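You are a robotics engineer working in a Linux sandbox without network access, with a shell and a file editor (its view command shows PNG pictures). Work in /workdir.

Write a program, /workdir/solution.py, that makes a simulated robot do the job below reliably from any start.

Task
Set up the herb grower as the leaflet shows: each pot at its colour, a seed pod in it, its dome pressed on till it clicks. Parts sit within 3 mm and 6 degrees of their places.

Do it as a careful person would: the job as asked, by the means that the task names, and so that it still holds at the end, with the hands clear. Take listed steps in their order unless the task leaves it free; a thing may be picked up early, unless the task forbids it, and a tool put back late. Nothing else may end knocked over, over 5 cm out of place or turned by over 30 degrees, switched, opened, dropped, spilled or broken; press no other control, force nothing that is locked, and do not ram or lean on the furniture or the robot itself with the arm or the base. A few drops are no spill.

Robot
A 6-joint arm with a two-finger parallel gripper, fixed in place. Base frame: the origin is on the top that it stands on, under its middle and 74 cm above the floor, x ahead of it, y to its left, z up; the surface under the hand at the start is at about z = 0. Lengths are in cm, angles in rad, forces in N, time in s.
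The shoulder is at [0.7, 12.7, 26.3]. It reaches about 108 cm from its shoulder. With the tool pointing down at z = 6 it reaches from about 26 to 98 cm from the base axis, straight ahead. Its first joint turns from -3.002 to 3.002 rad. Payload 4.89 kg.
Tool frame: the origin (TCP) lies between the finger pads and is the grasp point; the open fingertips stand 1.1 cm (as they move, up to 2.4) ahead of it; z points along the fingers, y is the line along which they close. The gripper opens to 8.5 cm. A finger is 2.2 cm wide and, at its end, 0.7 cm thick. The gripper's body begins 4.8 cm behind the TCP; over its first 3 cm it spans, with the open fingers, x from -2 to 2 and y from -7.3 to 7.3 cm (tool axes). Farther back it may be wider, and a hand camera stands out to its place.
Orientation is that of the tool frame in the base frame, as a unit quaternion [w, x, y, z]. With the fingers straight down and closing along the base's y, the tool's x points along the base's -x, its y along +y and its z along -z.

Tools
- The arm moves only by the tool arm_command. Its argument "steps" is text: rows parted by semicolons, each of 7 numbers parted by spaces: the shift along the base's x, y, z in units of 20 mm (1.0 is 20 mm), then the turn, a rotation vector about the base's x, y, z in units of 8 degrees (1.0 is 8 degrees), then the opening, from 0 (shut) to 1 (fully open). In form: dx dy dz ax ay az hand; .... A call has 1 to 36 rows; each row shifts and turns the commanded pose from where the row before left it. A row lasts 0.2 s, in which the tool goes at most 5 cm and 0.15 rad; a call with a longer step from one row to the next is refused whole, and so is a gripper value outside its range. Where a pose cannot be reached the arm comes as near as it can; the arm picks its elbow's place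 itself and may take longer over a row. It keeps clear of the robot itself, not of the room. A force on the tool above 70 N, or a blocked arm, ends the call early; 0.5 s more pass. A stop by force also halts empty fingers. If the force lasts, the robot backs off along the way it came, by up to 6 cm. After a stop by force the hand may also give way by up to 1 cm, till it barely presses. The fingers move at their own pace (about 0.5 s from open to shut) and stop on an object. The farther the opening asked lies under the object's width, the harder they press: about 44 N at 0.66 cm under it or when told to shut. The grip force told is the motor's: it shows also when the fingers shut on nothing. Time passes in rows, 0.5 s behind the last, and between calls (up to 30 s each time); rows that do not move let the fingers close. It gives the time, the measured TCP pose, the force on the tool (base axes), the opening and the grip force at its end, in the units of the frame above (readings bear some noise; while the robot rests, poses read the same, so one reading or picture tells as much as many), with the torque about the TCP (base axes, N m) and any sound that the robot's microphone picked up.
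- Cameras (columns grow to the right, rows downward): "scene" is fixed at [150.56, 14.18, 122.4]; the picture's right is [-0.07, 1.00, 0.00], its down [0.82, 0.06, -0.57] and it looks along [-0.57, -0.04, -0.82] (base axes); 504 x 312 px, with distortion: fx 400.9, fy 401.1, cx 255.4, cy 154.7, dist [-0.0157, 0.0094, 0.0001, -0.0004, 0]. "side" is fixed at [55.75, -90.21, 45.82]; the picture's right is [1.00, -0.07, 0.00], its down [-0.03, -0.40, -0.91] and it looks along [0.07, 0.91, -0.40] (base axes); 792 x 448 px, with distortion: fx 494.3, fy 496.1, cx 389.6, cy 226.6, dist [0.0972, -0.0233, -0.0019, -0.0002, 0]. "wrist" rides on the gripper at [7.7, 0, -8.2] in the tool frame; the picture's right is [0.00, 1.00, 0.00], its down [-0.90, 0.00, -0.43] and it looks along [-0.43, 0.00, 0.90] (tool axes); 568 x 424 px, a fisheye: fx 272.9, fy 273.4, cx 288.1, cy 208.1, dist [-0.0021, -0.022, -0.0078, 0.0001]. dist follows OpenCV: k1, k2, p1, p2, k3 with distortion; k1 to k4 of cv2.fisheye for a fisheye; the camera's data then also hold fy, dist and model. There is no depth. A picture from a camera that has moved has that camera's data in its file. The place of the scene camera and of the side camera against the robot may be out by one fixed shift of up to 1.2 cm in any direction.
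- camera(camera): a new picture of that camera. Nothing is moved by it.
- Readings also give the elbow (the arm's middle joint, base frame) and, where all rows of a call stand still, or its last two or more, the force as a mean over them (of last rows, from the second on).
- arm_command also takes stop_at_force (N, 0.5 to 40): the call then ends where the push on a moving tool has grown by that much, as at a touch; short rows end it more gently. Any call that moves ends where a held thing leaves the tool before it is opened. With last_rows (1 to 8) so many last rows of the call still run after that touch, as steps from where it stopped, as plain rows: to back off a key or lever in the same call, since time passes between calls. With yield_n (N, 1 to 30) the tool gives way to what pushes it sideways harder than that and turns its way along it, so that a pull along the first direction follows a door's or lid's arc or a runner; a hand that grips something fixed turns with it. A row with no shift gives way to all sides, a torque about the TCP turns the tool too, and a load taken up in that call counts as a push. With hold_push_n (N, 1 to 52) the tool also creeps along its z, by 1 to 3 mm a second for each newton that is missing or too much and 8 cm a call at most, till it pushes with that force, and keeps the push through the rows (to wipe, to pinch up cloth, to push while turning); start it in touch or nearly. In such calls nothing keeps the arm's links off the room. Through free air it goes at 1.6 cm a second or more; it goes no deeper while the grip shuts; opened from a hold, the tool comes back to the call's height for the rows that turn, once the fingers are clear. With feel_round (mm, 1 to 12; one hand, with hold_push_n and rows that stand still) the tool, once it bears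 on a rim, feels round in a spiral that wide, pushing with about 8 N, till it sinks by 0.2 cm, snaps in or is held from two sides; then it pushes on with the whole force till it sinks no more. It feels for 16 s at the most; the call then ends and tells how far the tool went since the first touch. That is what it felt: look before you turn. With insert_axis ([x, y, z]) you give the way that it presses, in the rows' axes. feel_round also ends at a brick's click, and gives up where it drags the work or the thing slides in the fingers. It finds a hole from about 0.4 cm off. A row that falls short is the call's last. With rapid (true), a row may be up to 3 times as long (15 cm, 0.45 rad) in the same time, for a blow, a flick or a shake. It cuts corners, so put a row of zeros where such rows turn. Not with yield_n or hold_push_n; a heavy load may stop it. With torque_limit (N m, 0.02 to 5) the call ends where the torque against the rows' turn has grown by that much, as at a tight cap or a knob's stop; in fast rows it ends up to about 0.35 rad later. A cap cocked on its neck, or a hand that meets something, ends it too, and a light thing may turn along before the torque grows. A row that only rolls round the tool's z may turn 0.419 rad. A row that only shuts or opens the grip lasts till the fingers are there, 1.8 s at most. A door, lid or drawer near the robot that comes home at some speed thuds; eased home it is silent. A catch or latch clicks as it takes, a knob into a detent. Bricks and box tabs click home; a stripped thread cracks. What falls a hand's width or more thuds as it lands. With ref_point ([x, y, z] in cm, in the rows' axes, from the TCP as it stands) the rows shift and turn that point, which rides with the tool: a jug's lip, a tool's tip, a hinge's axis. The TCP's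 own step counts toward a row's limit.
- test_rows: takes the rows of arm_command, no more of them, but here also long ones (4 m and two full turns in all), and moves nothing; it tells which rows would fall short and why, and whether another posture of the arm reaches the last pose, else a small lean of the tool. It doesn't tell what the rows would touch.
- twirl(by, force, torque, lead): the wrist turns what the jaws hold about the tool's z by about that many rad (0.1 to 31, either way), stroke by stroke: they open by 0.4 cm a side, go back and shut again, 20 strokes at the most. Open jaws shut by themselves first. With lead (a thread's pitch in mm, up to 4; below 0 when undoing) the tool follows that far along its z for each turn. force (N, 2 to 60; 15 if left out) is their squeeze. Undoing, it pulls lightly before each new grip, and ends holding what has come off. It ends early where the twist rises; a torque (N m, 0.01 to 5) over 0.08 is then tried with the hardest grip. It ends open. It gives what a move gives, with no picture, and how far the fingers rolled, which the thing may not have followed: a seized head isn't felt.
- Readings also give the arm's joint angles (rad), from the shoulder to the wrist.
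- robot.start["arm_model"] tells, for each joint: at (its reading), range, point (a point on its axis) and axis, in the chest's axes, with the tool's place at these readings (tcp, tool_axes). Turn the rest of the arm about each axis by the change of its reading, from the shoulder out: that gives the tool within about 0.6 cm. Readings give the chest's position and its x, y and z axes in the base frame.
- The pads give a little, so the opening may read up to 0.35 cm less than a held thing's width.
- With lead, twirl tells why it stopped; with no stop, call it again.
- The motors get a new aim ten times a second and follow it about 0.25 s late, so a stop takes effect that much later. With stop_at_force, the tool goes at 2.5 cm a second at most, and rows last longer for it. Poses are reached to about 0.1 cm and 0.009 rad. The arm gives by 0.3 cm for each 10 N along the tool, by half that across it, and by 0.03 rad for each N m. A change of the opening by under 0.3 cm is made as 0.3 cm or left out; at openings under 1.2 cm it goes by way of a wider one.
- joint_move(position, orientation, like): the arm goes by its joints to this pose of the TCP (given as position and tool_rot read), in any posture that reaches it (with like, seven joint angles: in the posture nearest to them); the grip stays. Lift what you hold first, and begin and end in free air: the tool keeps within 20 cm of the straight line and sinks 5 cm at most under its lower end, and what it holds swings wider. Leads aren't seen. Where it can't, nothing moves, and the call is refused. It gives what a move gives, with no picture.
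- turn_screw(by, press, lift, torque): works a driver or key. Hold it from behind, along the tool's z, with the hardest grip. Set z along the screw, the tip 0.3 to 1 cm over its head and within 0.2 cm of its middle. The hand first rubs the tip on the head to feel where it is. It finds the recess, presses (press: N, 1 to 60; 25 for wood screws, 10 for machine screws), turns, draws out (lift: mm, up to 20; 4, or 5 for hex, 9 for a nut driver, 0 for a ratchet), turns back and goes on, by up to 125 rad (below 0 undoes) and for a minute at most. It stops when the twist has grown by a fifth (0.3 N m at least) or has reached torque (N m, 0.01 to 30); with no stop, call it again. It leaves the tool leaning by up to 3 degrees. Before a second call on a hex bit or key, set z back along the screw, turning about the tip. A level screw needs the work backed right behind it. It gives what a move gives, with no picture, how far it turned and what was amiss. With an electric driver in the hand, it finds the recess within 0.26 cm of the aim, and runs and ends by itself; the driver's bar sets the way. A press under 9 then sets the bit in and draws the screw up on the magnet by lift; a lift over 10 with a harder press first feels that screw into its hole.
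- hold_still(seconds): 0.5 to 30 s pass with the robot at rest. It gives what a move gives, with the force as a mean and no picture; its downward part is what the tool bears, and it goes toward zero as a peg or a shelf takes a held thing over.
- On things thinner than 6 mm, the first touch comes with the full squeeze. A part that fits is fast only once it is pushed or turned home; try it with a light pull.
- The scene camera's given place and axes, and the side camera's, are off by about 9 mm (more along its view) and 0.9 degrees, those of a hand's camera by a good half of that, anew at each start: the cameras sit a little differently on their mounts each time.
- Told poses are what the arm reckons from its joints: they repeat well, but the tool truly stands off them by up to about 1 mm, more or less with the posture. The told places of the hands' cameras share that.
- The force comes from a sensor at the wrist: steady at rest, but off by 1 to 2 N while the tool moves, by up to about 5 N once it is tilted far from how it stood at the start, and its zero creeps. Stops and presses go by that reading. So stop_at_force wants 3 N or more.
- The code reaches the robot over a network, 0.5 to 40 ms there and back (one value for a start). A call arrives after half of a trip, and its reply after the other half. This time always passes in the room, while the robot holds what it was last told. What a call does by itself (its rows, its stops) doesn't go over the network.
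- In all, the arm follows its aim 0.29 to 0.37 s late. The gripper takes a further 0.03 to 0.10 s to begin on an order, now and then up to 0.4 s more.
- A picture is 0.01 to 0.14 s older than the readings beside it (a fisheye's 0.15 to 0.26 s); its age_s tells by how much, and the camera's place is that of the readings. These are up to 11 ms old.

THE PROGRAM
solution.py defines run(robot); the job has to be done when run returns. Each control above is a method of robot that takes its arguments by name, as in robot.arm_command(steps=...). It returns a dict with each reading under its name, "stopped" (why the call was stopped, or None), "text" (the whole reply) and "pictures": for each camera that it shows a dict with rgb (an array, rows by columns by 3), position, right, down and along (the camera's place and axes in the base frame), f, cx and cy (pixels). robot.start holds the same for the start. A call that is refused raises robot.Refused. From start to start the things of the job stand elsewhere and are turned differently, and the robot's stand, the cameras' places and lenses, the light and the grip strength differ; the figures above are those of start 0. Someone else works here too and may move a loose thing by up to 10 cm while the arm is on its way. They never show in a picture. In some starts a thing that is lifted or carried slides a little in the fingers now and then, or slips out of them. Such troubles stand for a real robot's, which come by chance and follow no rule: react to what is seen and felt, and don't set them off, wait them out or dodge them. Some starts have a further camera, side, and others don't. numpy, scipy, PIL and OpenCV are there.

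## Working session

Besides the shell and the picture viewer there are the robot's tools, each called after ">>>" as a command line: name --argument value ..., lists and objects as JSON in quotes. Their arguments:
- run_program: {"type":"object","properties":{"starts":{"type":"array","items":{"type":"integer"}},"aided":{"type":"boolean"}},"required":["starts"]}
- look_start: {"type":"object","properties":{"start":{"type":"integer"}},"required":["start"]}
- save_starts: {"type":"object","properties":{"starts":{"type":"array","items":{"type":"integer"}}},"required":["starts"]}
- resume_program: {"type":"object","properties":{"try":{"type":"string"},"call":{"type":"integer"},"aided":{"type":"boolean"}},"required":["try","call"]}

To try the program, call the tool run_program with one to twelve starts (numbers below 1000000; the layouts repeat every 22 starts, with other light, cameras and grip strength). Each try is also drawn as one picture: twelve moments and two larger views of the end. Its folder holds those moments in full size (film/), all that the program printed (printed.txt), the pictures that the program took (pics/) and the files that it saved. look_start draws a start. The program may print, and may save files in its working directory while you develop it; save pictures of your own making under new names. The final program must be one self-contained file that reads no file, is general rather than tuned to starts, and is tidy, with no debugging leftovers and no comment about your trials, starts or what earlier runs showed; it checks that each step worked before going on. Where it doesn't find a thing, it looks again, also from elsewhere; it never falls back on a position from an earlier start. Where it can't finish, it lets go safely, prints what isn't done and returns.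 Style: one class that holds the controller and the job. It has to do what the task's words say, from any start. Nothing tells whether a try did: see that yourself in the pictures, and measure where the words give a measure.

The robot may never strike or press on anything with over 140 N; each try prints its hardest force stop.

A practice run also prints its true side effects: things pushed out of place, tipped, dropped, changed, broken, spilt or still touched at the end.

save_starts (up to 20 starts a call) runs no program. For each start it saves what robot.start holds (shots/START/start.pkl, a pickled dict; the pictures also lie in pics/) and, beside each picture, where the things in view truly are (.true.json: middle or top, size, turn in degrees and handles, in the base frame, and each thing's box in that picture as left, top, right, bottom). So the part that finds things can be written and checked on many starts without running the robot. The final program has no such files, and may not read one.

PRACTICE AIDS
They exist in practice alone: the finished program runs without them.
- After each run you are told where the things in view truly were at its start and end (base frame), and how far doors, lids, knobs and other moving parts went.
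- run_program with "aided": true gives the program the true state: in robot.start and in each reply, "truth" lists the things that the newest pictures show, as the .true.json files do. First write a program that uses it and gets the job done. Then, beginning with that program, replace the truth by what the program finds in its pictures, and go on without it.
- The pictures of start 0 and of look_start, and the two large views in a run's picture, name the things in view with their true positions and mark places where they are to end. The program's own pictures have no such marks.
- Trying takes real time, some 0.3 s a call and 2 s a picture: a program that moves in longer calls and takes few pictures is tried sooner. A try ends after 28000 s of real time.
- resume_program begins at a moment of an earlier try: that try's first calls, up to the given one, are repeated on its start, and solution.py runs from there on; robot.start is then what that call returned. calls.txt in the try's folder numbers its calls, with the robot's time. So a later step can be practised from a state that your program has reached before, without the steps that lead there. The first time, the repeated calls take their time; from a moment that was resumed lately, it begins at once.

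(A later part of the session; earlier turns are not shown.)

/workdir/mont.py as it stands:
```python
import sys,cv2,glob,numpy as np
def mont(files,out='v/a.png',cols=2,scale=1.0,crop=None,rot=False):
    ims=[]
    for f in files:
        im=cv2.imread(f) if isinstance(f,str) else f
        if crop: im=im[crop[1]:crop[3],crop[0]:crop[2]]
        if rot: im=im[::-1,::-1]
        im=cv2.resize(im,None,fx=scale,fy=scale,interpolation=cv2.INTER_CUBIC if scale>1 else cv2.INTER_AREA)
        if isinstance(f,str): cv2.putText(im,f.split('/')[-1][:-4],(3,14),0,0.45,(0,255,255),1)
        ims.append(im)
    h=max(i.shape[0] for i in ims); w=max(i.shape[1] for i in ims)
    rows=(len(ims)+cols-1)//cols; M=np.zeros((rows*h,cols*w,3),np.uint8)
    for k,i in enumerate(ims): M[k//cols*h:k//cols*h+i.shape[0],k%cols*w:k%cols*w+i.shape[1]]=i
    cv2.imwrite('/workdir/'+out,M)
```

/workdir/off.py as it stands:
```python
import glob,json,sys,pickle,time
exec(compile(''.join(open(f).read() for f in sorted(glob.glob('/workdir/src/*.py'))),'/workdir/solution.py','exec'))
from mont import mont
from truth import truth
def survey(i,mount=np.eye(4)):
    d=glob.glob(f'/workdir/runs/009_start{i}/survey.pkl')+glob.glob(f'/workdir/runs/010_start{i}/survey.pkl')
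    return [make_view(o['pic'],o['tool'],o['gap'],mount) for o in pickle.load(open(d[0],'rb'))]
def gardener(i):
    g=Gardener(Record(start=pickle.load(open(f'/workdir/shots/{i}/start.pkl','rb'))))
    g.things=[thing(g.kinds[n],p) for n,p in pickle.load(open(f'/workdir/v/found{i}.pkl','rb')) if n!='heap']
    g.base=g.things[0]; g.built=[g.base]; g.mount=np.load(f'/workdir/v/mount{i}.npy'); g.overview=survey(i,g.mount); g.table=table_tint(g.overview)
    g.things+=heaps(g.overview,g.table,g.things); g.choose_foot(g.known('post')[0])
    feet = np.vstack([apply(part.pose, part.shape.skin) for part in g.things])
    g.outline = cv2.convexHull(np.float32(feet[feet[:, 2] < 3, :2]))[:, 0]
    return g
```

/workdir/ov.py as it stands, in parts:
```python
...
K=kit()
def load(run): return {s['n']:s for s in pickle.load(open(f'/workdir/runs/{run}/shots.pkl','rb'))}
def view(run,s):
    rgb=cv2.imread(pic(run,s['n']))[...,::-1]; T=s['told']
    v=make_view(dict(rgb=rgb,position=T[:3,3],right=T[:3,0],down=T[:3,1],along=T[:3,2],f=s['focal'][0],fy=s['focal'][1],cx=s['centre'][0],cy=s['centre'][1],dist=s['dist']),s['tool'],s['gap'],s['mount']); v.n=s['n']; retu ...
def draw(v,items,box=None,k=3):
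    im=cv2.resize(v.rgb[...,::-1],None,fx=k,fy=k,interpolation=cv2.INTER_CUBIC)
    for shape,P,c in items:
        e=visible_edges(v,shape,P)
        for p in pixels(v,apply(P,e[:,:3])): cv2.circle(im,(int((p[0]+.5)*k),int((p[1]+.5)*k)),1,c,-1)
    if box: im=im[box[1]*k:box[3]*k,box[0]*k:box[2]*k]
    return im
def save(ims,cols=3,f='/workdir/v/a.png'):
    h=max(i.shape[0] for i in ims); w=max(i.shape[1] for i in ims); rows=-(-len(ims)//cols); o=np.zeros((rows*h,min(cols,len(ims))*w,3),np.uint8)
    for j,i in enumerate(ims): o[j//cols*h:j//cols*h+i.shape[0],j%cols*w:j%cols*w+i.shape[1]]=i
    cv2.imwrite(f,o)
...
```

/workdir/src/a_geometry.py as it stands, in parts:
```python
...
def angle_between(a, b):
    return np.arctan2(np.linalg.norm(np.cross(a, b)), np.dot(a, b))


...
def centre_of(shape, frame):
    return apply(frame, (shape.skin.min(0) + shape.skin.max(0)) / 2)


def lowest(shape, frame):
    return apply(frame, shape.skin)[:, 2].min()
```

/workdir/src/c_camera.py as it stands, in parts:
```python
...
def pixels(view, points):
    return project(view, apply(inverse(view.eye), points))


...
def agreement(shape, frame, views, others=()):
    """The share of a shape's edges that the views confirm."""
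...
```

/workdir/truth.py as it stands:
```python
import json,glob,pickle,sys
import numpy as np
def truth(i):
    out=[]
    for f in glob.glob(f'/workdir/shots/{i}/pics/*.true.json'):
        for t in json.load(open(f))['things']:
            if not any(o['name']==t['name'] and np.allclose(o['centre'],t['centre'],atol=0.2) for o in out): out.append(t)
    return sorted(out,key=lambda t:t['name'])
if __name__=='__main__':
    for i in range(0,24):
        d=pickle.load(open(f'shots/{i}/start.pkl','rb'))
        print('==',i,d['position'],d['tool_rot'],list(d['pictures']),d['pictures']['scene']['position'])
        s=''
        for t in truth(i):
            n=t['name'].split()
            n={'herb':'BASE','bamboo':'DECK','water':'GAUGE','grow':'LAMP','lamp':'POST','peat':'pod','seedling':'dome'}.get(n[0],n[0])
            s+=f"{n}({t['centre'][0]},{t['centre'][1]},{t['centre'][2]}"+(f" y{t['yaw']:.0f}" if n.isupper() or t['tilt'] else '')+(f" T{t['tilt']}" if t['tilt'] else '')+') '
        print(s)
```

```bash
cd /workdir && cat src/g_job.py dev.py build.sh lg.sh res.py
```

```text
    # ------------------------------------------------------------ choosing how to hold a part

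    def ways(self, part, frame, tool_on_part, openings, rolls=(0,)):
        """Each tool pose that holds a part at this pose and can come and go freely, with its cost."""
        if part.shape.round and abs(frame[2, 2]) < 0.9:
            frame = pose(frame[:3, 3], axes(frame[:3, 2], Z))
        floor = min(MAT_TOP, lowest(part.shape, frame))
        ways = []
        for twin in part.kind.twins:
            for roll in rolls:
                tool = frame @ twin @ pose(rotation=turn(Z * roll)) @ tool_on_part
                if tool[2, 2] > -0.25 or abs(tool[2, 1]) > 0.35 + abs(roll):
                    continue
                path = [tool, backed(tool, 2), backed(tool, 7), shifted(tool, 3 * Z)]
                room = self.clearance(path, hand_balls(max(openings)), [part], floor)
                if room > 0.03:
                    room = min(room, self.clearance([tool], hand_balls(min(openings)), [part], floor))
                if room > 0.03:
                    failures = sum(np.all(np.array(distance(tool, other)) < (2, 0.4)) for other in self.shunned)
                    cost = self.strain(tool) + 3 * abs(roll) + 2 * abs(tool[2, 1]) - min(room, 1.2) + 2 * failures
                    ways.append(Record(cost=cost, tool=tool, frame=frame @ twin, twin=twin))
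        return ways

    def ways_to_put(self, part, hold, tool_on_part, targets):
        """Each way to bring a part that is held so to any of the targets, the cheapest first."""
        found = []
        for target in targets:
            frame = shifted(target.pose, hold.drop * Z * (target.rim is not None))
            for way in self.ways(part, frame, tool_on_part, (hold.width, hold.width + LET_GO)):
                way.cost += target.cost
                if target.rim is not None:
                    eye = shifted(way.tool, part.kind.depth * Z) @ self.camera_in_tool
                    way.cost += sum(hidden_by(other.shape, other.pose, target.rim[None] + 0.2 * Z, eye[:3, 3], 0)[0]
                                    for other in without(self.built, [part]))
                found.append(way)
        return sorted(found, key=lambda way: way.cost)

    def plan(self, part, frame, grips, targets):
        """The best way to take a part at this pose so that it can be brought to one of the targets, or None."""
        best = None
        for hold in grips:
            takes = self.ways(part, frame, hold.pose, (hold.width, hold.opening), hold.rolls)
            puts = takes and self.ways_to_put(part, hold, hold.pose, targets)
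            if puts:
                take = min(takes, key=lambda way: way.cost)
                cost = hold.cost + take.cost + puts[0].cost
                if best is None or cost < best.cost:
                    best = Record(cost=cost, part=part, hold=hold, tool=take.tool)
        return best

    @staticmethod
    def seat_target(step):
        return Record(pose=step.support.pose @ step.place, rim=apply(step.support.pose, step.rim), cost=0.0)

    def stopovers(self, part, step):
        """Poses on bare table in which a part can be laid down, and what it costs to fit it from there."""
        points, room = bare_spots(self.overview, self.table, self.outline, without(self.things, [part]))
        cells = np.argwhere(room > 2.5)[::7]
        remoteness = np.abs(np.linalg.norm((points[tuple(cells.T)] - self.shoulder)[:, :2], axis=1) - 65)
        targets = []
        for rest in part.kind.rests if len(cells) else ():
            for yaw in np.arange(8 if rest.period else 1) * np.pi / 4:
                frame = pose(rotation=turn(Z * yaw)) @ rest.pose
                frame = shifted(frame, -centre_of(part.kind.shape, frame) * (1, 1, 0))
                covered = cells[:, None] + np.round(apply(frame, part.kind.shape.skin)[:, :2] / CELL).astype(int)
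                least = room[tuple(np.clip(covered, 0, np.array(room.shape) - 1).T)].min(0)
                merit = np.minimum(least, 3) - remoteness / 20
                best = merit.argmax()
                frame = shifted(frame, points[tuple(cells[best])])
                onward = least[best] > 0.7 and self.plan(part, frame, part.kind.grips, [self.seat_target(step)])
                if onward:
                    targets.append(Record(pose=frame, rim=None, cost=onward.cost - merit[best]))
        return targets

    # ------------------------------------------------------------ taking a part and letting it go

    def holding(self):
        """Whether the part taken is still between the fingers."""
        return self.squeeze > 3 and self.gap < self.held.hold.width + 0.8

    def take(self, plan):
        """Take a part as planned, and tell whether it came along."""
        part, hold, planned = plan.part, plan.hold, plan.part.pose
        tool_on_part = inverse(planned) @ plan.tool
        self.opening = hold.opening
        if not self.travel(backed(plan.tool, 7)):
            self.shunned.append(plan.tool)
            return False
        views = []
        for back, pace in ((3, 0.5), (0, 0.3)):
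            views.append(self.picture())
            if not self.track(part, views):
                self.follow([backed(plan.tool, 7)], 1.5)
                self.lose(part)
                return False
            if np.linalg.norm(centre_of(part.shape, part.pose) - centre_of(part.shape, planned)) > 1.2:
                return False
            tool = part.pose @ tool_on_part
            stopped = self.follow([backed(tool, back + 2.5), backed(tool, back)], (0.5, pace), stop_at_force=5)
            if distance(self.tool, backed(tool, back))[0] > 0.5:
                self.shunned.append(plan.tool)
                self.follow([backed(tool, 7)], 1.5)
                return False
        if stopped:
            self.follow([shifted(self.tool, 0.25 * Z)])
        part.in_hand = self.centred_in_hand(hold, inverse(self.tool) @ tool)
        self.set_fingers(hold.shut)
        self.held, part.shape, part.hold = part, part.kind.shape, hold
        if self.holding():
            self.follow([shifted(self.tool, max(3, part.kind.depth + 0.5) * Z)], 0.8)
        else:
            self.shunned.append(plan.tool)
        return self.holding()

    @staticmethod
    def centred_in_hand(hold, miss):
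        """How a part sits in the hand that misses its grip by this much; the closing fingers centre it."""
        return pose(miss[:3, 3] * (1, 0, 1)) @ inverse(hold.pose)

    def let_go(self):
        """Open the fingers a little and draw them back from the part."""
        part, self.held = self.held, None
        part.pose = self.tool @ part.in_hand
        self.set_fingers(max(part.hold.width, self.gap) + LET_GO)
        self.follow([backed(self.tool, 6)], 1.5)

    def lay_down(self, targets):
        """Set the held part down on the table at the best of these poses."""
        part = self.held
        for way in self.ways_to_put(part, part.hold, inverse(part.in_hand), targets)[:4]:
            if self.holding() and self.travel(shifted(way.tool, 3 * Z)):
                self.track_held(self.picture())
                tool = way.frame @ inverse(part.in_hand)
                self.follow([shifted(tool, 1.5 * Z), shifted(tool, -0.4 * Z)], (0.4, 0.12), stop_at_force=4)
                if self.holding():
                    self.let_go()
                return

    # ------------------------------------------------------------ fitting a part

    def insert(self, step):
        """Lower the held part into its seat, and tell whether it went in. Where it meets the rim, the hand has
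        felt how high the part hangs; it looks again and tries a little aside."""
        part, depth, drop = self.held, self.held.kind.depth, self.held.hold.drop
        ways = self.ways_to_put(part, part.hold, inverse(part.in_hand), [self.seat_target(step)])
        if not ways:
            return False
        twin, seat, aside = ways[0].twin, step.support.pose @ step.place, np.zeros(3)

        def goal(height):
            return shifted(seat @ twin @ inverse(part.in_hand), aside + height * Z)

        def look():
            view = self.picture()
            if not (self.holding() and self.track_base(view)):
                return None
            self.track_held(view)
            return self.track_seat(view, step)

        if not self.travel(goal(depth + 5)):
            self.shunned.append(ways[0].tool)
            return False
        seat = look()
        if seat is None:
            return False
        self.follow([goal(depth + 3)], 1.5)
        self.follow([goal(depth + 0.8)], 0.4, stop_at_force=4)
        for aside in PROBES:
            seat = look()
            if seat is None:
                return False
            self.hover(goal(depth + 0.6))
            self.clicked = False
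            stopped = self.follow([goal(max(depth - 0.8, -0.5))], 0.12, stop_at_force=4)
            if not stopped or self.tool[2, 3] < goal(depth - 0.45)[2, 3]:
                path = [goal(drop)] if drop else [goal(min(0.4, depth - 0.8)), goal(-0.6)]
                self.follow(path, (0.25, 0.12)[:len(path)], stop_at_force=12)
            height = self.tool[2, 3] - goal(0)[2, 3]
            self.note("height", height, aside)
            if not self.holding():
                return False
            if height < drop + max(0.4, (depth - drop) / 3):
                return True
            if height > depth - 0.45:
                part.in_hand = inverse(self.tool) @ shifted(self.tool @ part.in_hand, (depth - height) * Z)
            self.follow([shifted(self.tool, (goal(depth + 0.6)[2, 3] - self.tool[2, 3]) * Z)], 0.5)
        return False

    def seated(self, part, step):
        """Look whether a part that was let go sits in its seat, from elsewhere too if that is in doubt."""
        seat, others = step.support.pose @ step.place, without(self.things, [part])
        views = [self.picture()]
        for more in (part.kind.name == "post", True):
            if more:
                views += self.look_at(centre_of(part.shape, seat), (0.9, -0.9, 0, 1.6, -1.6), 0.6, 26, count=2)
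            match = best_fit(part.shape, [shifted(seat, rise * Z) for rise in (0, 0.6, 1.2)], views,
                             (0.15, 0.15, 0.05, 0.03, 0.03, 0.02), (3.1, 2, 1.3, 0.9), others)
            self.note("seated", match, seat)
            part.pose = match.pose
            if match.score > 0.3 and distance(match.pose, seat)[0] < 0.4 and angle_between(match.pose[:3, 2], Z) < 0.1:
                part.pose = fit(part.shape, seat, views, (0.07, 0.07, 0.005, *[0.01 if part.kind.name == "post" else 0.001] * 2, 0.01),
                                (2, 1.3, 0.9), others).pose
                return True
        if match.score <= 0.3:
            self.lose(part)
        return False

    def press(self, dome):
        """Press on a dome with the closed fingertips, harder and harder, and tell whether it clicked."""
        top = apply(dome.pose, DOME_HEIGHT * Z) + (fingertip(0) + 0.7) * Z
        tools = [pose(top, axes(-Z, heading(angle))) for angle in np.arange(12) * np.pi / 6]
        tools = [tool for tool in tools if self.clearance([tool], hand_balls(0), [dome]) > 0.5]
        self.opening = 0.0
        if not tools or not self.travel(shifted(min(tools, key=lambda tool: distance(tool, self.tool)[1] + self.strain(tool)), 3 * Z)):
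            return False
        self.hover(pose(top, self.tool[:3, :3]))
        for force in (20, 30, 40):
            if not self.clicked:
                self.follow([shifted(self.tool, -2.5 * Z)], 0.15, stop_at_force=force)
        if not self.clicked:
            self.follow([self.tool] * 10, hold_push_n=52)
        self.follow([shifted(self.tool, 4 * Z)], 1.5)
        return self.clicked

    def fetch(self, step):
        """Get a part for this step into the hand, laying it down elsewhere first where that is needed to fit it."""
        loose = without(self.known(step.name), self.built)
        if not loose:
            self.search(step.name)
            if not without(self.known(step.name), self.built):
                raise RuntimeError(f"no {step.name} was found")
            return False
        plans = [self.plan(part, part.pose, part.kind.grips, [self.seat_target(step)]) for part in loose]
        if any(plans):
            return self.take(min(filter(None, plans), key=lambda plan: plan.cost))
        for part in loose:
            targets = self.stopovers(part, step)
            plan = self.plan(part, part.pose, part.kind.grips + part.kind.moving_grips, targets)
            if plan:
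                if self.take(plan):
                    self.lay_down(targets)
                return False
        self.lose(loose[0])
        return False

    def free_hand(self, step):
        """Lay down what the hand still holds; look for what it has lost."""
        part = self.held
        if part and self.holding():
            self.follow([self.raised(self.tool, self.carried(), 14)], 1.5)
            self.lay_down(self.stopovers(part, step))
        if self.held and not self.holding():
            self.let_go()
            self.lose(part)

    def install(self, name, support, place):
        """Fit a part of this kind at a place on its support, and return it."""
        item = self.kinds[name]
        rim = np.array(place) + (LAMP_CAP + (item.depth,) if name == "lamp" else item.depth * Z)
        step = Record(name=name, support=support, place=pose(place), rim=rim, extent=20 if name == "deck" else 8)
        for _ in range(TRIES):
            if self.held or self.fetch(step):
                part = self.held
                fitted = self.insert(step)
                if not fitted and self.holding():
                    self.find_base()
                    fitted = self.insert(step)
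                if fitted:
                    self.let_go()
                    if self.seated(part, step) and (name != "dome" or self.clicked or self.press(part)):
                        self.built.append(part)
                        return part
            self.free_hand(step)
        raise RuntimeError(f"the {name} could not be fitted")

    # ------------------------------------------------------------ the job

    def work(self):
        self.take_stock()
        colours = self.read_labels()
        deck = self.install("deck", self.base, (0, -1.5, 6.2))
        self.install("gauge", deck, (*GAUGE_HOLE, 0.8 - 4.95))
        pots = [self.install(name, deck, (*hole, 0.8 - 3.58)) for name, hole in zip(colours, DECK_HOLES)]
        for pot in pots:
            self.install("pod", pot, (0, 0, 0.38))
        for pot in pots:
            self.install("dome", pot, (0, 0, 3.9))
        post = self.install("post", self.base, (*SOCKET, 7 - SOCKET_DEPTH))
        self.install("lamp", post, (-LAMP_CAP[0], -LAMP_CAP[1], POST_LENGTH - CAP_DEPTH))
        self.follow([self.raised(self.tool, self.carried(), 36)])

    def note(self, *words):
        pass


def run(robot):
    Gardener(robot).work()


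# ================================================================ development logging (not part of the final program)
import functools, pickle, time, traceback, os
_log = open('log.txt', 'w')
_state = dict(pic=0, call=0, t=0, truth=[])
def _f(x):
    if isinstance(x, np.ndarray):
        if x.shape == (4, 4):
            return '<%.2f %.2f %.2f tilt%.1f yaw%.1f>' % (*x[:3, 3], np.degrees(angle_between(x[:3, 2], Z)), np.degrees(bearing(x[:3, 0])))
        return '[' + ' '.join('%.2f' % v for v in x.ravel()[:8]) + ']'
    if isinstance(x, (float, np.floating)): return '%.2f' % x
    if isinstance(x, Record):
        d = vars(x)
        if 'kind' in d: return x.kind.name + _f(x.pose)
        if 'rgb' in d: return 'pic%s' % d.get('n')
        if 'score' in d: return 'fit%.2f%s' % (x.score, _f(x.pose))
        if 'hold' in d and 'tool' in d: return 'plan(%s c%.2f lean%.0f %s)' % (_f(x.part), x.cost, np.degrees(x.hold.lean), _f(x.tool))
        if 'name' in d: return x.name
        return 'R'
    if isinstance(x, (list, tuple)): return '(' + ','.join(_f(v) for v in x[:4]) + (',..%d' % len(x) if len(x) > 4 else '') + ')'
    return str(x)
def _w(*a):
    _log.write('%6.1f c%d ' % (_state['t'], _state['call']) + ' '.join(_f(x) for x in a) + '\n'); _log.flush()
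class _Proxy:
    def __init__(self, robot): self.r = robot; self.start = robot.start; self.Refused = robot.Refused
    def __getattr__(self, name):
        def call(**k):
            _state['call'] += 1
            o = getattr(self.r, name)(**k)
            _state['t'] = o.get('time', _state['t'])
            if name == 'camera':
                _state['pic'] += 1; _state['truth'] = o.get('truth') or []
            elif name == 'test_rows': _w('    test', o['text'][:200].replace('\n', '|'))
            elif name != 'hold_still':
                known = ('time', 'position', 'tool_rot', 'ft_force', 'wrist_torque', 'finger_gap', 'gripper_force', 'joint angles', 'elbow', 'chest', 'truth', 'joints allow', 'mean force')
                extra = [l for l in o['text'].split('\n') if not l.startswith(known)]
                _w('    .', k.get('steps', '').count(';') + 1, {a: b for a, b in k.items() if a != 'steps'} or '', np.array(o['position']), 'F', np.array(o['ft_force']), 'gap', o['finger_gap'], o['gripper_force'], '|'.join(extra)[:300])
            return o
        return call
def _truth(part):
    key = {'base': 'herb', 'deck': 'bamboo', 'gauge': 'water', 'lamp': 'grow l', 'post': 'lamp post', 'pod': 'peat', 'dome': 'seedling'}.get(part.kind.name, part.kind.name.split()[0] + ' ')
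    c = centre_of(part.kind.shape, part.pose)
    ts = [t for t in _state['truth'] if t['name'].startswith(key)]
    if not ts: return ''
    t = min(ts, key=lambda t: np.linalg.norm(c - t['centre']))
    return 'TRUE%s y%s t%s err%s' % (t['centre'], t['yaw'], t['tilt'], _f(c - t['centre']))
def _wrap(name, before=False):
    inner = getattr(Gardener, name, None)
    if inner is None: return
    def outer(self, *a, **k):
        if before: _w('>>', name, *a)
        r = inner(self, *a, **k)
        extra = _truth(a[0]) if name in ('track', 'seated') else _truth(self.held) + ' in_hand' + _f(self.held.in_hand) if name == 'track_held' and self.held else ''
        _w('  ', name, *(() if before else a[:2]), '->', r, extra)
        return r
    setattr(Gardener, name, outer)
for _n in ('take', 'install', 'search', 'press', 'insert', 'lay_down', 'find_base', 'lose', 'let_go'): _wrap(_n, True)
for _n in ('add', 'track', 'track_held', 'track_seat', 'track_base', 'seated', 'read_labels', 'travel'): _wrap(_n)
_picture = Gardener.picture
_shots = []
def _pic(self):
    v = _picture(self); v.n = _state['pic']
    _shots.append(dict(n=v.n, told=v.told, tool=v.tool, gap=v.gap, focal=v.focal, centre=v.centre, dist=v.dist, mount=self.mount, truth=_state['truth'], call=_state['call'],
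                       things=[(t.kind.name, t.pose) for t in self.things], held=self.held and (self.held.kind.name, self.held.in_hand)))
    pickle.dump(_shots, open('shots.pkl', 'wb'))
    return v
Gardener.picture = _pic
Gardener.note = lambda self, *a: _w('  note', *a)
_install = Gardener.install
_saved = []
_RESUME = None
def _inst(self, name, support, place):
    k = len(_saved)
    if _RESUME and k < _RESUME['k']:
        _saved.append(None); return self.built[k + 1]
    _saved.append(dict(k=k, name=name, call=_state['call'], mount=self.mount, table=self.table, outline=self.outline, opening=self.opening,
                       things=[(t.kind.name, t.pose, t.shape is not t.kind.shape) for t in self.things],
                       built=[[t is b for t in self.things].index(True) for b in self.built]))
    pickle.dump(_saved, open('steps.pkl', 'wb'))
    return _install(self, name, support, place)
Gardener.install = _inst
_run = run
def run(robot):
    try: _run(_Proxy(robot))
    except Exception: _w(traceback.format_exc()); print(traceback.format_exc()[-400:])
#!/bin/bash
# ./build.sh -> development build with logging; ./build.sh final -> the plain program
cd /workdir; cat src/*.py > solution.py; [ "$1" = final ] || cat dev.py >> solution.py; python3 -m py_compile solution.py && wc -l solution.py
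#!/bin/bash
# lg.sh run from-regex count [nth] [width]: compact log
sed -E "s/\|?joints allow a turn[^]]*\]\|?//; s/mean force: [^]]*\]//; s/the force on the tool changed by as much as was asked.*/FORCE/; s/'stop_at_force'/saf/; s/^ *[0-9.]+ //; s/  +/ /g" runs/$1/log.txt | grep -v "travel.*True\|track_base.*True\|install ->\|take -> True\|insert -> True\|let_go\|>> insert" | awk -v p="$2" -v s="${4:-1}" '$0~p{k++} k>=s' | head -${3:-40} | cut -c1-${5:-170}
"""res.py RUN K : solution.py that resumes RUN at its K-th install (0 deck,1 gauge,2-5 pots,6-9 pods,10-13 domes,14 post,15 lamp)"""
import sys,pickle,base64,glob,zlib,numpy as np,cv2
run,k=sys.argv[1],int(sys.argv[2]); n=int(run.split('start')[1])
S=pickle.load(open(f'runs/{run}/steps.pkl','rb'))[k]
st=pickle.load(open(f'shots/{n%22}/start.pkl','rb')); st={a:v for a,v in st.items() if a not in('truth','text')}
w=dict(st['pictures']['wrist']); w['rgb']=None; st['pictures']={'wrist':w}
shots=pickle.load(open(f'runs/{run}/shots.pkl','rb'))[:13]; files=sorted(glob.glob(f'runs/{run}/pics/*wrist.png'))
pics=[(dict(position=s['told'][:3,3],right=s['told'][:3,0],down=s['told'][:3,1],along=s['told'][:3,2],f=s['focal'][0],fy=s['focal'][1],cx=s['centre'][0],cy=s['centre'][1],dist=s['dist']),cv2.imencode('.jpg',cv2.imread(files[s['n']]),[1,60])[1].tobytes(),s['tool'],s['gap']) for s in shots[:10]]
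blob=base64.b64encode(zlib.compress(pickle.dumps((st,S,pics)))).decode()
open('solution.py','w').write(''.join(open(f).read() for f in sorted(glob.glob('src/*.py')))+open('dev.py').read()+f'''
def run(robot):
    global _RESUME
    import base64,zlib
    st,S,pics=pickle.loads(zlib.decompress(base64.b64decode("{blob}"))); _RESUME=S
    p=_Proxy(robot); now=p.start; p.start=st
    g=Gardener(p); g.read(now if 'position' in now else p.hold_still(seconds=0.5)); g.opening=S['opening']; g.mount,g.table,g.outline=S['mount'],S['table'],S['outline']
    g.overview=[make_view(dict(d,rgb=cv2.imdecode(np.frombuffer(j,np.uint8),1)[...,::-1]),t,gap,g.mount) for d,j,t,gap in pics]
    T=[None if n=='heap' else thing(g.kinds[n],P,g.kinds[n].rests[0].shape if r else None) for n,P,r in S['things']]
    g.built=[T[j] for j in S['built']]; g.base=g.built[0]; g.things=[t for t in T if t]; g.things+=heaps(g.overview,g.table,g.things)
    g.take_stock=lambda:None; g.read_labels=lambda:['green pot','purple pot','yellow pot','red pot']
    try: g.work()
    except Exception: _w(traceback.format_exc()); print(traceback.format_exc()[-400:])
''')
print('resume',run,'at call',S['call'],S['name'])
```

```bash
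cd /workdir && cat ov.py ov2.py pv.py; for s in 2 7 19 0; do echo == $s; grep -E "track_held|note height|>> install" runs/014_start$s/log.txt | sed -E 's/^ *[0-9.]+ //; s/  +/ /g; s/<[^>]*> *$//' | cut -c1-170 | head -12; done
```

```text
"""overlay helper on logged runs"""
from off import *
import numpy as np, cv2
from pv import pic
K=kit()
def load(run): return {s['n']:s for s in pickle.load(open(f'/workdir/runs/{run}/shots.pkl','rb'))}
def view(run,s):
    rgb=cv2.imread(pic(run,s['n']))[...,::-1]; T=s['told']
    v=make_view(dict(rgb=rgb,position=T[:3,3],right=T[:3,0],down=T[:3,1],along=T[:3,2],f=s['focal'][0],fy=s['focal'][1],cx=s['centre'][0],cy=s['centre'][1],dist=s['dist']),s['tool'],s['gap'],s['mount']); v.n=s['n']; return v
def draw(v,items,box=None,k=3):
    im=cv2.resize(v.rgb[...,::-1],None,fx=k,fy=k,interpolation=cv2.INTER_CUBIC)
    for shape,P,c in items:
        e=visible_edges(v,shape,P)
        for p in pixels(v,apply(P,e[:,:3])): cv2.circle(im,(int((p[0]+.5)*k),int((p[1]+.5)*k)),1,c,-1)
    if box: im=im[box[1]*k:box[3]*k,box[0]*k:box[2]*k]
    return im
def save(ims,cols=3,f='/workdir/v/a.png'):
    h=max(i.shape[0] for i in ims); w=max(i.shape[1] for i in ims); rows=-(-len(ims)//cols); o=np.zeros((rows*h,min(cols,len(ims))*w,3),np.uint8)
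    for j,i in enumerate(ims): o[j//cols*h:j//cols*h+i.shape[0],j%cols*w:j%cols*w+i.shape[1]]=i
    cv2.imwrite(f,o)
if __name__=='__main__':
    ims=[]
    for a in sys.argv[1:]:
        run,n=a.split(':'); S=load(run); s=S[int(n)]; v=view(run,s); nx=S.get(int(n)+1,s)
        items=[(K[m].shape,P,(0,255,0)) for m,P in nx['things'] if m in('deck','base')]
        h=nx['held'] or s['held']
        if h: items.append((K[h[0]].shape,s['tool']@h[1],(0,0,255)))
        ims.append(draw(v,items,(200,120,380,360)))
    save(ims)
from ov import *
ims=[]
for a in sys.argv[1:]:
    run,n=a.split(':'); S=load(run); s=S[int(n)]; v=view(run,s); nx=S.get(int(n)+1,s)
    items=[]
    if s['held']: items.append((K[s['held'][0]].shape,s['tool']@s['held'][1],(0,255,0)))
    if nx['held']: items.append((K[nx['held'][0]].shape,s['tool']@nx['held'][1],(0,0,255)))
    ims.append(draw(v,items,(195,190,385,370),3))
save(ims)
import sys,glob,cv2
from mont import mont
def pic(run,n): return sorted(glob.glob(f'/workdir/runs/{run}/pics/*wrist.png'))[n]
if __name__=='__main__':
    fs=[pic(a.split(':')[0],int(a.split(':')[1])) for a in sys.argv[1:]]
    mont(fs,cols=3 if len(fs)>4 else 2,scale=1 if len(fs)>2 else 1.4)
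== 2
c40 >> install deck base<48.81 2.11 -0.00 tilt0.0 yaw45.0> (0,-1.50,6.20)
c52 track_held pic16 -> None TRUE[49.9, 1.0, 12.3] y45.0 t0 err[0.03 0.02 0.03] in_hand
c56 track_held pic17 -> None TRUE[49.9, 1.1, 8.2] y45.0 t1 err[0.02 -0.03 0.02] in_hand
c61 note height 0.04 [0.00 0.00 0.00]
c65 >> install gauge deck<50.01 1.08 6.20 tilt0.0 yaw44.8> (12.20,-0.80,-4.15)
c77 track_held pic21 -> None TRUE[59.3, 9.2, 16.6] y-149.0 t1 err[0.01 0.03 0.05] in_hand
c81 track_held pic22 -> None TRUE[59.1, 9.1, 12.3] y-149.0 t1 err[0.09 -0.01 0.08] in_hand
c86 note height -0.01 [0.00 0.00 0.00]
c90 >> install green pot deck<49.98 1.12 6.21 tilt0.0 yaw45.0> (-10.50,0.80,-2.78)
c102 track_held pic26 -> None TRUE[41.9, -5.7, 14.7] y-93.0 t0 err[0.18 -0.02 -0.07] in_hand
c106 track_held pic27 -> None TRUE[41.9, -5.7, 10.5] y-93.0 t0 err[0.09 -0.09 -0.12] in_hand
c111 note height -0.07 [0.00 0.00 0.00]
== 7
c40 >> install deck base<55.38 8.98 -0.00 tilt0.0 yaw51.1> (0,-1.50,6.20)
c52 track_held pic16 -> None TRUE[56.6, 8.1, 12.4] y51.0 t1 err[-0.06 -0.08 -0.02] in_hand
c56 track_held pic17 -> None TRUE[56.6, 8.1, 8.2] y51.0 t0 err[0.03 -0.02 0.06] in_hand
c60 note height 0.06 [0.00 0.00 0.00]
c64 >> install gauge deck<56.58 8.07 6.20 tilt0.0 yaw50.8> (12.20,-0.80,-4.15)
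c76 track_held pic21 -> None TRUE[64.6, 17.0, 17.0] y-163.0 t2 err[0.46 -0.06 -0.36] in_hand
c80 track_held pic22 -> None TRUE[64.4, 17.1, 12.7] y-163.0 t3 err[0.46 0.02 -0.33] in_hand
c84 note height 4.59 [0.00 0.00 0.00]
c87 track_held pic23 -> None TRUE[64.3, 17.0, 12.2] y-164.0 t2 err[0.11 0.01 0.01] in_hand
c91 note height 4.94 [0.00 0.00 0.00]
c94 track_held pic24 -> None TRUE[64.7, 17.1, 12.2] y-164.0 t2 err[0.11 -0.06 -0.07] in_hand
c98 note height -0.07 [0.00 0.00 0.00]
== 19
c40 >> install deck base<57.79 7.87 -0.00 tilt0.0 yaw49.6> (0,-1.50,6.20)
c52 track_held pic16 -> None TRUE[58.8, 7.0, 12.3] y50.0 t0 err[0.19 -0.07 0.13] in_hand
c56 track_held pic17 -> None TRUE[58.8, 6.9, 8.2] y49.0 t0 err[0.22 -0.01 0.03] in_hand
c61 note height 0.07 [0.00 0.00 0.00]
c65 >> install gauge deck<59.02 6.89 6.21 tilt0.0 yaw49.9> (12.20,-0.80,-4.15)
c77 track_held pic21 -> None TRUE[67.4, 15.8, 16.6] y-157.0 t2 err[0.17 -0.01 0.07] in_hand
c81 track_held pic22 -> None TRUE[67.2, 15.7, 12.3] y-157.0 t1 err[0.17 -0.00 0.10] in_hand
c86 note height 0.04 [0.00 0.00 0.00]
c90 >> install green pot deck<58.99 6.97 6.21 tilt0.0 yaw50.3> (-10.50,0.80,-2.78)
c118 track_held pic31 -> None TRUE[51.5, -0.5, 14.7] y-176.0 t0 err[0.26 -0.07 -0.08] in_hand
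c122 track_held pic32 -> None TRUE[51.4, -0.5, 10.4] y-176.0 t0 err[0.25 -0.07 -0.07] in_hand
c125 note height -0.12 [0.00 0.00 0.00]
== 0
c40 >> install deck base<56.27 8.76 -0.00 tilt0.1 yaw45.3> (0,-1.50,6.20)
c52 track_held pic16 -> None TRUE[57.4, 7.7, 12.4] y45.0 t1 err[0.09 0.11 0.04] in_hand
c56 track_held pic17 -> None TRUE[57.4, 7.6, 8.2] y45.0 t0 err[0.02 0.04 -0.03] in_hand
c60 note height 0.02 [0.00 0.00 0.00]
c64 >> install gauge deck<57.45 7.68 6.20 tilt0.1 yaw45.5> (12.20,-0.80,-4.15)
c76 track_held pic21 -> None TRUE[66.7, 15.9, 16.5] y-162.0 t2 err[-0.02 0.05 0.10] in_hand
c80 track_held pic22 -> None TRUE[66.5, 15.7, 12.3] y-162.0 t1 err[-0.08 0.14 0.06] in_hand
c85 note height 0.09 [0.00 0.00 0.00]
c89 >> install green pot deck<57.40 7.68 6.20 tilt0.1 yaw45.6> (-10.50,0.80,-2.78)
c101 track_held pic26 -> None TRUE[49.5, 0.7, 14.6] y-149.0 t0 err[0.03 0.11 -0.00] in_hand
c105 track_held pic27 -> None TRUE[49.5, 0.8, 10.5] y-150.0 t0 err[0.02 0.05 -0.08] in_hand
c110 note height -0.12 [0.00 0.00 0.00]
```

```bash
cd /workdir && ls runs | tr '\n' ' '; cat off.py | head -50; cat > t10.py <<'EOF'
from ov import *
KEY={'base': 'herb', 'deck': 'bamboo', 'gauge': 'water', 'lamp': 'grow l', 'post': 'lamp post', 'pod': 'peat', 'dome': 'seedling'}
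def truth(name,P,T):
    key=KEY.get(name,name.split()[0]+' '); c=centre_of(K[name].shape,P)
    ts=[t for t in T if t['name'].startswith(key)]
    if not ts: return None
    t=min(ts,key=lambda t:np.linalg.norm(c-t['centre']))
    return t if np.linalg.norm(c-t['centre'])<2.5 else None
def cases(runs):
    for run in runs:
        S=load(run); prev=None
        for n in sorted(S):
            s=S[n]
            if s['held']:
                if prev is None or prev[0]!=s['held'][0]: first=s['held'][1]; k=0
                prev=s['held']; k+=1
                yield run,n,s,first,k
            else: prev=None
if __name__=='__main__':
  for run,n,s,first,k in cases(sys.argv[1:]):
    if k>2: continue
    name=s['held'][0]; P=s['tool']@first; t=truth(name,P,s['truth'])
    if t and k==2:
        v=view(run,s); e=centre_of(K[name].shape,P)-t['centre']
        print(run[4:],n,name[:6].ljust(6),'prior err tool',np.round(e@s['tool'][:3,:3],2),'tilt',t['tilt'],round(np.degrees(angle_between(P[:3,2],Z)),1),'lean',round(np.degrees(angle_between(s['tool'][:3,2],-Z))),'score %.2f'%agreement(K[name].shape,P,[v]), 'gap',s['gap'])
EOF
python3 t10.py 014_start2 014_start7 014_start19 014_start0
```

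```text
003_start2 004_start2 005_start2 006_start2 007_start2 008_start0 009_start0 009_start1 009_start10 009_start2 009_start3 009_start4 009_start5 009_start6 009_start7 009_start8 009_start9 010_start11 010_start12 010_start13 010_start14 010_start15 010_start16 010_start17 010_start18 010_start19 010_start20 010_start21 011_start14 011_start2 011_start3 011_start8 012_start2 013_start2 014_start0 014_start19 014_start2 014_start7 import glob,json,sys,pickle,time
exec(compile(''.join(open(f).read() for f in sorted(glob.glob('/workdir/src/*.py'))),'/workdir/solution.py','exec'))
from mont import mont
from truth import truth
def survey(i,mount=np.eye(4)):
    d=glob.glob(f'/workdir/runs/009_start{i}/survey.pkl')+glob.glob(f'/workdir/runs/010_start{i}/survey.pkl')
    return [make_view(o['pic'],o['tool'],o['gap'],mount) for o in pickle.load(open(d[0],'rb'))]
def gardener(i):
    g=Gardener(Record(start=pickle.load(open(f'/workdir/shots/{i}/start.pkl','rb'))))
    g.things=[thing(g.kinds[n],p) for n,p in pickle.load(open(f'/workdir/v/found{i}.pkl','rb')) if n!='heap']
    g.base=g.things[0]; g.built=[g.base]; g.mount=np.load(f'/workdir/v/mount{i}.npy'); g.overview=survey(i,g.mount); g.table=table_tint(g.overview)
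    g.things+=heaps(g.overview,g.table,g.things); g.choose_foot(g.known('post')[0])
    feet = np.vstack([apply(part.pose, part.shape.skin) for part in g.things])
    g.outline = cv2.convexHull(np.float32(feet[feet[:, 2] < 3, :2]))[:, 0]
    return g
start2 17 deck   prior err tool [ 0.01 -0.02 -0.12] tilt 1 1.1 lean 1 score 0.69 gap 2.56
start2 22 gauge  prior err tool [ 0.04 -0.03 -0.08] tilt 1 0.1 lean 0 score 0.36 gap 1.4
start2 27 green  prior err tool [-0.15 -0.08  0.11] tilt 0 0.4 lean 0 score 0.37 gap 3.92
start2 32 purple prior err tool [ 0.1  -0.02 -0.23] tilt 1 1.7 lean 2 score 0.36 gap 3.96
start2 37 yellow prior err tool [-0.15 -0.04 -0.02] tilt 0 0.3 lean 0 score 0.38 gap 3.92
start2 42 red po prior err tool [-0.13 -0.06 -0.01] tilt 1 0.8 lean 1 score 0.45 gap 3.92
start2 47 pod    prior err tool [-0.1   0.02  0.04] tilt 0 0.6 lean 1 score 0.39 gap 3.28
start2 52 pod    prior err tool [-0.09  0.06 -0.04] tilt 1 0.3 lean 0 score 0.45 gap 3.32
start2 57 pod    prior err tool [-0.1  -0.01  0.03] tilt 0 0.2 lean 0 score 0.37 gap 3.21
start2 62 pod    prior err tool [-0.03 -0.02 -0.01] tilt 1 0.6 lean 1 score 0.43 gap 3.21
start2 67 dome   prior err tool [-0.06 -0.01  0.07] tilt 1 0.6 lean 1 score 0.46 gap 4.63
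start7 17 deck   prior err tool [ 0.    0.03 -0.04] tilt 0 0.3 lean 0 score 0.59 gap 2.55
start7 22 gauge  prior err tool [-0.13 -0.01  0.46] tilt 3 0.7 lean 31 score 0.48 gap 1.36
start7 29 green  prior err tool [-0.02 -0.01  0.  ] tilt 0 1.4 lean 1 score 0.29 gap 3.89
start7 34 purple prior err tool [-0.06 -0.06 -0.01] tilt 0 1.0 lean 1 score 0.36 gap 3.89
start7 39 yellow prior err tool [-0.03 -0.09  0.1 ] tilt 1 0.8 lean 1 score 0.42 gap 3.92
start7 44 red po prior err tool [-0.08 -0.03  0.07] tilt 1 1.2 lean 1 score 0.47 gap 3.89
start7 49 pod    prior err tool [ 0.05 -0.03 -0.05] tilt 0 0.3 lean 0 score 0.51 gap 3.31
start7 54 pod    prior err tool [-0.04 -0.13 -0.07] tilt 1 0.3 lean 0 score 0.39 gap 3.25
start7 59 pod    prior err tool [-0.07  0.02 -0.06] tilt 0 0.6 lean 1 score 0.41 gap 3.25
start7 64 pod    prior err tool [ 0.01 -0.   -0.01] tilt 1 0.4 lean 0 score 0.45 gap 3.28
start7 74 dome   prior err tool [-0.11  0.01  0.16] tilt 2 0.9 lean 1 score 0.37 gap 4.47
start7 79 dome   prior err tool [-0.09  0.01  0.07] tilt 1 0.4 lean 0 score 0.42 gap 4.55
start7 84 dome   prior err tool [-0.2   0.    0.09] tilt 3 6.0 lean 9 score 0.21 gap 4.64
start7 115 dome   prior err tool [-0.01 -0.05  0.03] tilt 6 6.0 lean 9 score 0.44 gap 4.55
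start19 17 deck   prior err tool [-0.08  0.1  -0.04] tilt 0 0.3 lean 0 score 0.44 gap 2.56
start19 22 gauge  prior err tool [-0.11 -0.01 -0.07] tilt 1 1.3 lean 16 score 0.48 gap 1.36
start19 32 green  prior err tool [-0.23  0.02  0.07] tilt 0 0.4 lean 0 score 0.51 gap 3.92
start19 37 purple prior err tool [-0.19  0.03 -0.05] tilt 1 0.2 lean 0 score 0.39 gap 3.92
start19 42 yellow prior err tool [-0.05  0.07 -0.08] tilt 1 3.2 lean 3 score 0.35 gap 3.88
start19 47 red po prior err tool [-0.34  0.05  0.02] tilt 1 0.6 lean 1 score 0.37 gap 4.0
start19 52 pod    prior err tool [-0.26  0.05  0.02] tilt 0 0.3 lean 0 score 0.45 gap 3.28
start19 57 pod    prior err tool [-0.24  0.08  0.04] tilt 2 0.6 lean 1 score 0.35 gap 3.24
start19 62 pod    prior err tool [-0.24  0.04  0.03] tilt 2 0.6 lean 1 score 0.42 gap 3.2
start19 70 pod    prior err tool [ 0.07 -0.02 -0.39] tilt 2 0.6 lean 54 score 0.37 gap 3.28
start19 75 dome   prior err tool [-0.14  0.04 -0.08] tilt 16 5.1 lean 5 score 0.24 gap 4.64
start19 92 dome   prior err tool [-0.25  0.03  0.04] tilt 1 0.7 lean 1 score 0.46 gap 4.6
start19 113 dome   prior err tool [-0.16 -0.04  0.18] tilt 38 38.6 lean 9 score 0.37 gap 4.56
start0 17 deck   prior err tool [ 0.07 -0.08  0.04] tilt 0 0.1 lean 0 score 0.32 gap 2.56
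start0 22 gauge  prior err tool [ 0.17 -0.   -0.11] tilt 1 0.8 lean 16 score 0.19 gap 1.36
start0 27 green  prior err tool [-0.01 -0.06  0.08] tilt 0 0.3 lean 0 score 0.29 gap 3.96
start0 32 purple prior err tool [-0.12  0.03 -0.16] tilt 3 3.7 lean 44 score 0.08 gap 3.89
start0 39 yellow prior err tool [-0.01 -0.02  0.11] tilt 1 0.6 lean 1 score 0.34 gap 3.92
start0 44 red po prior err tool [ 0.01 -0.1  -0.01] tilt 1 0.6 lean 1 score 0.30 gap 3.92
start0 49 pod    prior err tool [ 0.03 -0.03 -0.05] tilt 1 0.3 lean 0 score 0.27 gap 3.29
start0 54 pod    prior err tool [0.   0.07 0.03] tilt 1 0.3 lean 0 score 0.29 gap 3.24
start0 59 pod    prior err tool [-0.12  0.05  0.05] tilt 1 0.3 lean 0 score 0.24 gap 3.24
start0 64 pod    prior err tool [-0.04 -0.01 -0.02] tilt 7 5.8 lean 24 score 0.17 gap 3.29
start0 69 dome   prior err tool [ 0.08 -0.02  0.09] tilt 0 0.5 lean 0 score 0.40 gap 4.63
start0 74 dome   prior err tool [ 0.16 -0.1  -0.07] tilt 14 14.8 lean 15 score 0.30 gap 4.68
start0 85 dome   prior err tool [-0.22  0.01  0.17] tilt 3 7.6 lean 7 score 0.29 gap 4.56
```

```bash
cd /workdir && cat > t11.py <<'EOF'
from t10 import *
ims=[]
for run,n in [('014_start2',67),('014_start7',74),('014_start0',69),('014_start2',27),('014_start0',32),('014_start7',22)]:
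    for r,m,s,first,k in cases([run]):
        if m==n:
            v=view(run,s); name=s['held'][0]; P=s['tool']@first
            c=pixels(v,centre_of(K[name].shape,P)[None])[0].astype(int)
            ims.append(draw(v,[(K[name].shape,P,(0,0,255))],(c[0]-75,c[1]-85,c[0]+75,c[1]+75),3))
save(ims)
EOF
python3 t11.py
```

```text
(no output)
```

View /workdir/v/a.png

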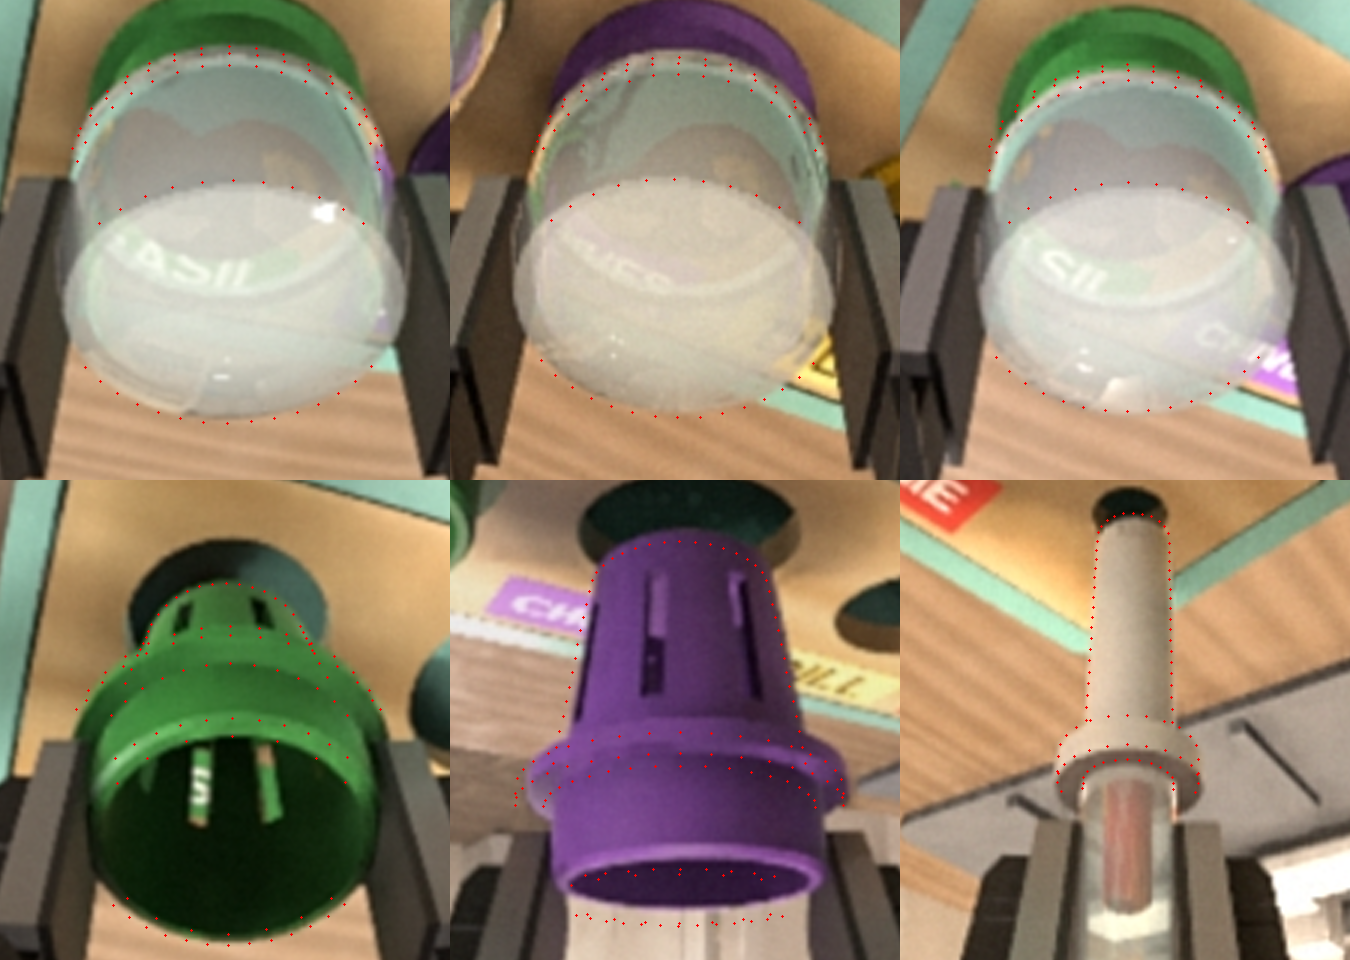

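```bash
cd /workdir && cat truth.py; python3 - <<'EOF'
from truth import truth
import collections
d=collections.defaultdict(list)
for i in range(22):
    T=truth(i)
    for t in (T.values() if isinstance(T,dict) else T):
        d[' '.join(t['name'].split()[:2])].append((t['centre'][2],t['tilt']))
for k,v in d.items(): print(k,collections.Counter(v).most_common(9))
EOF
```

```text
import json,glob,pickle,sys
import numpy as np
def truth(i):
    out=[]
    for f in glob.glob(f'/workdir/shots/{i}/pics/*.true.json'):
        for t in json.load(open(f))['things']:
            if not any(o['name']==t['name'] and np.allclose(o['centre'],t['centre'],atol=0.2) for o in out): out.append(t)
    return sorted(out,key=lambda t:t['name'])
if __name__=='__main__':
    for i in range(0,24):
        d=pickle.load(open(f'shots/{i}/start.pkl','rb'))
        print('==',i,d['position'],d['tool_rot'],list(d['pictures']),d['pictures']['scene']['position'])
        s=''
        for t in truth(i):
            n=t['name'].split()
            n={'herb':'BASE','bamboo':'DECK','water':'GAUGE','grow':'LAMP','lamp':'POST','peat':'pod','seedling':'dome'}.get(n[0],n[0])
            s+=f"{n}({t['centre'][0]},{t['centre'][1]},{t['centre'][2]}"+(f" y{t['yaw']:.0f}" if n.isupper() or t['tilt'] else '')+(f" T{t['tilt']}" if t['tilt'] else '')+') '
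        print(s)
bamboo deck [((2.0, 0), 22)]
green net [((3.4, 0), 22)]
grow lamp [((3.4, 0), 21), ((3.4, 3), 1)]
herb grower [((3.5, 0), 22)]
lamp post [((2.4, 90), 22)]
peat seed [((3.5, 0), 71), ((2.7, 0), 13), ((1.4, 85), 4)]
purple net [((2.6, 0), 13), ((3.4, 0), 8), ((2.1, 75), 1)]
red net [((3.4, 0), 22)]
seedling dome [((2.5, 0), 55), ((1.7, 0), 5), ((2.2, 13), 2), ((2.2, 14), 1), ((2.1, 11), 1), ((2.3, 15), 1), ((2.2, 12), 1)]
water gauge [((5.4, 0), 22)]
yellow net [((3.4, 0), 22)]
```

```bash
cd /workdir && cat > t12.py <<'EOF'
from t10 import *
from truth import truth as TR
import collections
d=collections.defaultdict(list)
for i in range(22):
    T=TR(i)
    for n,P in pickle.load(open(f'v/found{i}.pkl','rb')):
        if n in('heap','leaflet'): continue
        t=truth(n,P,T)
        if t:
            e=centre_of(K[n].shape,P)-t['centre']
            d[n.split()[-1]].append((*e,np.degrees(angle_between(P[:3,2],Z))-t['tilt']))
            if t['tilt']>2 and n!='post': print(i,n,np.round(e,2),t['tilt'],round(np.degrees(angle_between(P[:3,2],Z)),1),'lowest %.2f'%lowest(K[n].shape,P))
for k,v in d.items():
    v=np.array(v); print(k,len(v),'mean',np.round(v.mean(0),2),'sd',np.round(v.std(0),2),'max',np.round(np.abs(v).max(0),2))
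EOF
python3 t12.py
```

```text
0 purple pot [-0.09  0.08 -0.05] 75 76.7 lowest -0.09
1 lamp [0.05 0.13 0.01] 3 3.4 lowest 1.13
1 pod [ 0.07 -0.11  0.04] 85 85.8 lowest -0.01
4 dome [ 0.18 -0.11 -0.31] 13 7.4 lowest 0.01
5 dome [ 0.19 -0.06 -0.27] 13 9.4 lowest -0.02
10 dome [-0.02 -0.36 -0.32] 14 7.5 lowest 0.00
12 dome [-0.13 -0.17 -0.35] 11 7.1 lowest -0.12
13 pod [-0.05  0.05  0.02] 85 85.2 lowest 0.00
17 pod [ 0.  -0.1 -0. ] 85 84.7 lowest -0.00
19 pod [ 0.23 -0.05  0.  ] 85 85.8 lowest -0.05
19 dome [ 0.13 -0.49 -0.43] 15 7.0 lowest 0.01
21 dome [ 0.06 -0.24 -0.37] 12 10.2 lowest -0.15
base 22 mean [-0.01 -0.   -0.    0.1 ] sd [0.07 0.05 0.01 0.05] max [0.12 0.09 0.02 0.18]
deck 22 mean [-0.03 -0.03  0.03  0.52] sd [0.07 0.07 0.03 0.32] max [0.14 0.22 0.08 1.65]
lamp 22 mean [-0.05 -0.03  0.08  0.35] sd [0.07 0.08 0.05 0.22] max [0.14 0.19 0.19 0.98]
post 22 mean [-0.08 -0.04 -0.01 -0.01] sd [0.09 0.08 0.07 0.17] max [0.23 0.21 0.19 0.36]
gauge 22 mean [-0.07 -0.06  0.05  1.26] sd [0.08 0.08 0.06 0.34] max [0.23 0.23 0.13 2.12]
pot 88 mean [ 0.01 -0.03 -0.13  1.93] sd [0.13 0.12 0.17 1.39] max [0.4  0.55 0.53 5.66]
pod 88 mean [ 0.02 -0.03 -0.    0.54] sd [0.08 0.07 0.05 0.26] max [0.23 0.18 0.13 1.47]
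dome 66 mean [ 0.   -0.26 -0.45  1.69] sd [0.11 0.12 0.14 2.44] max [0.23 0.5  0.7  7.95]
```

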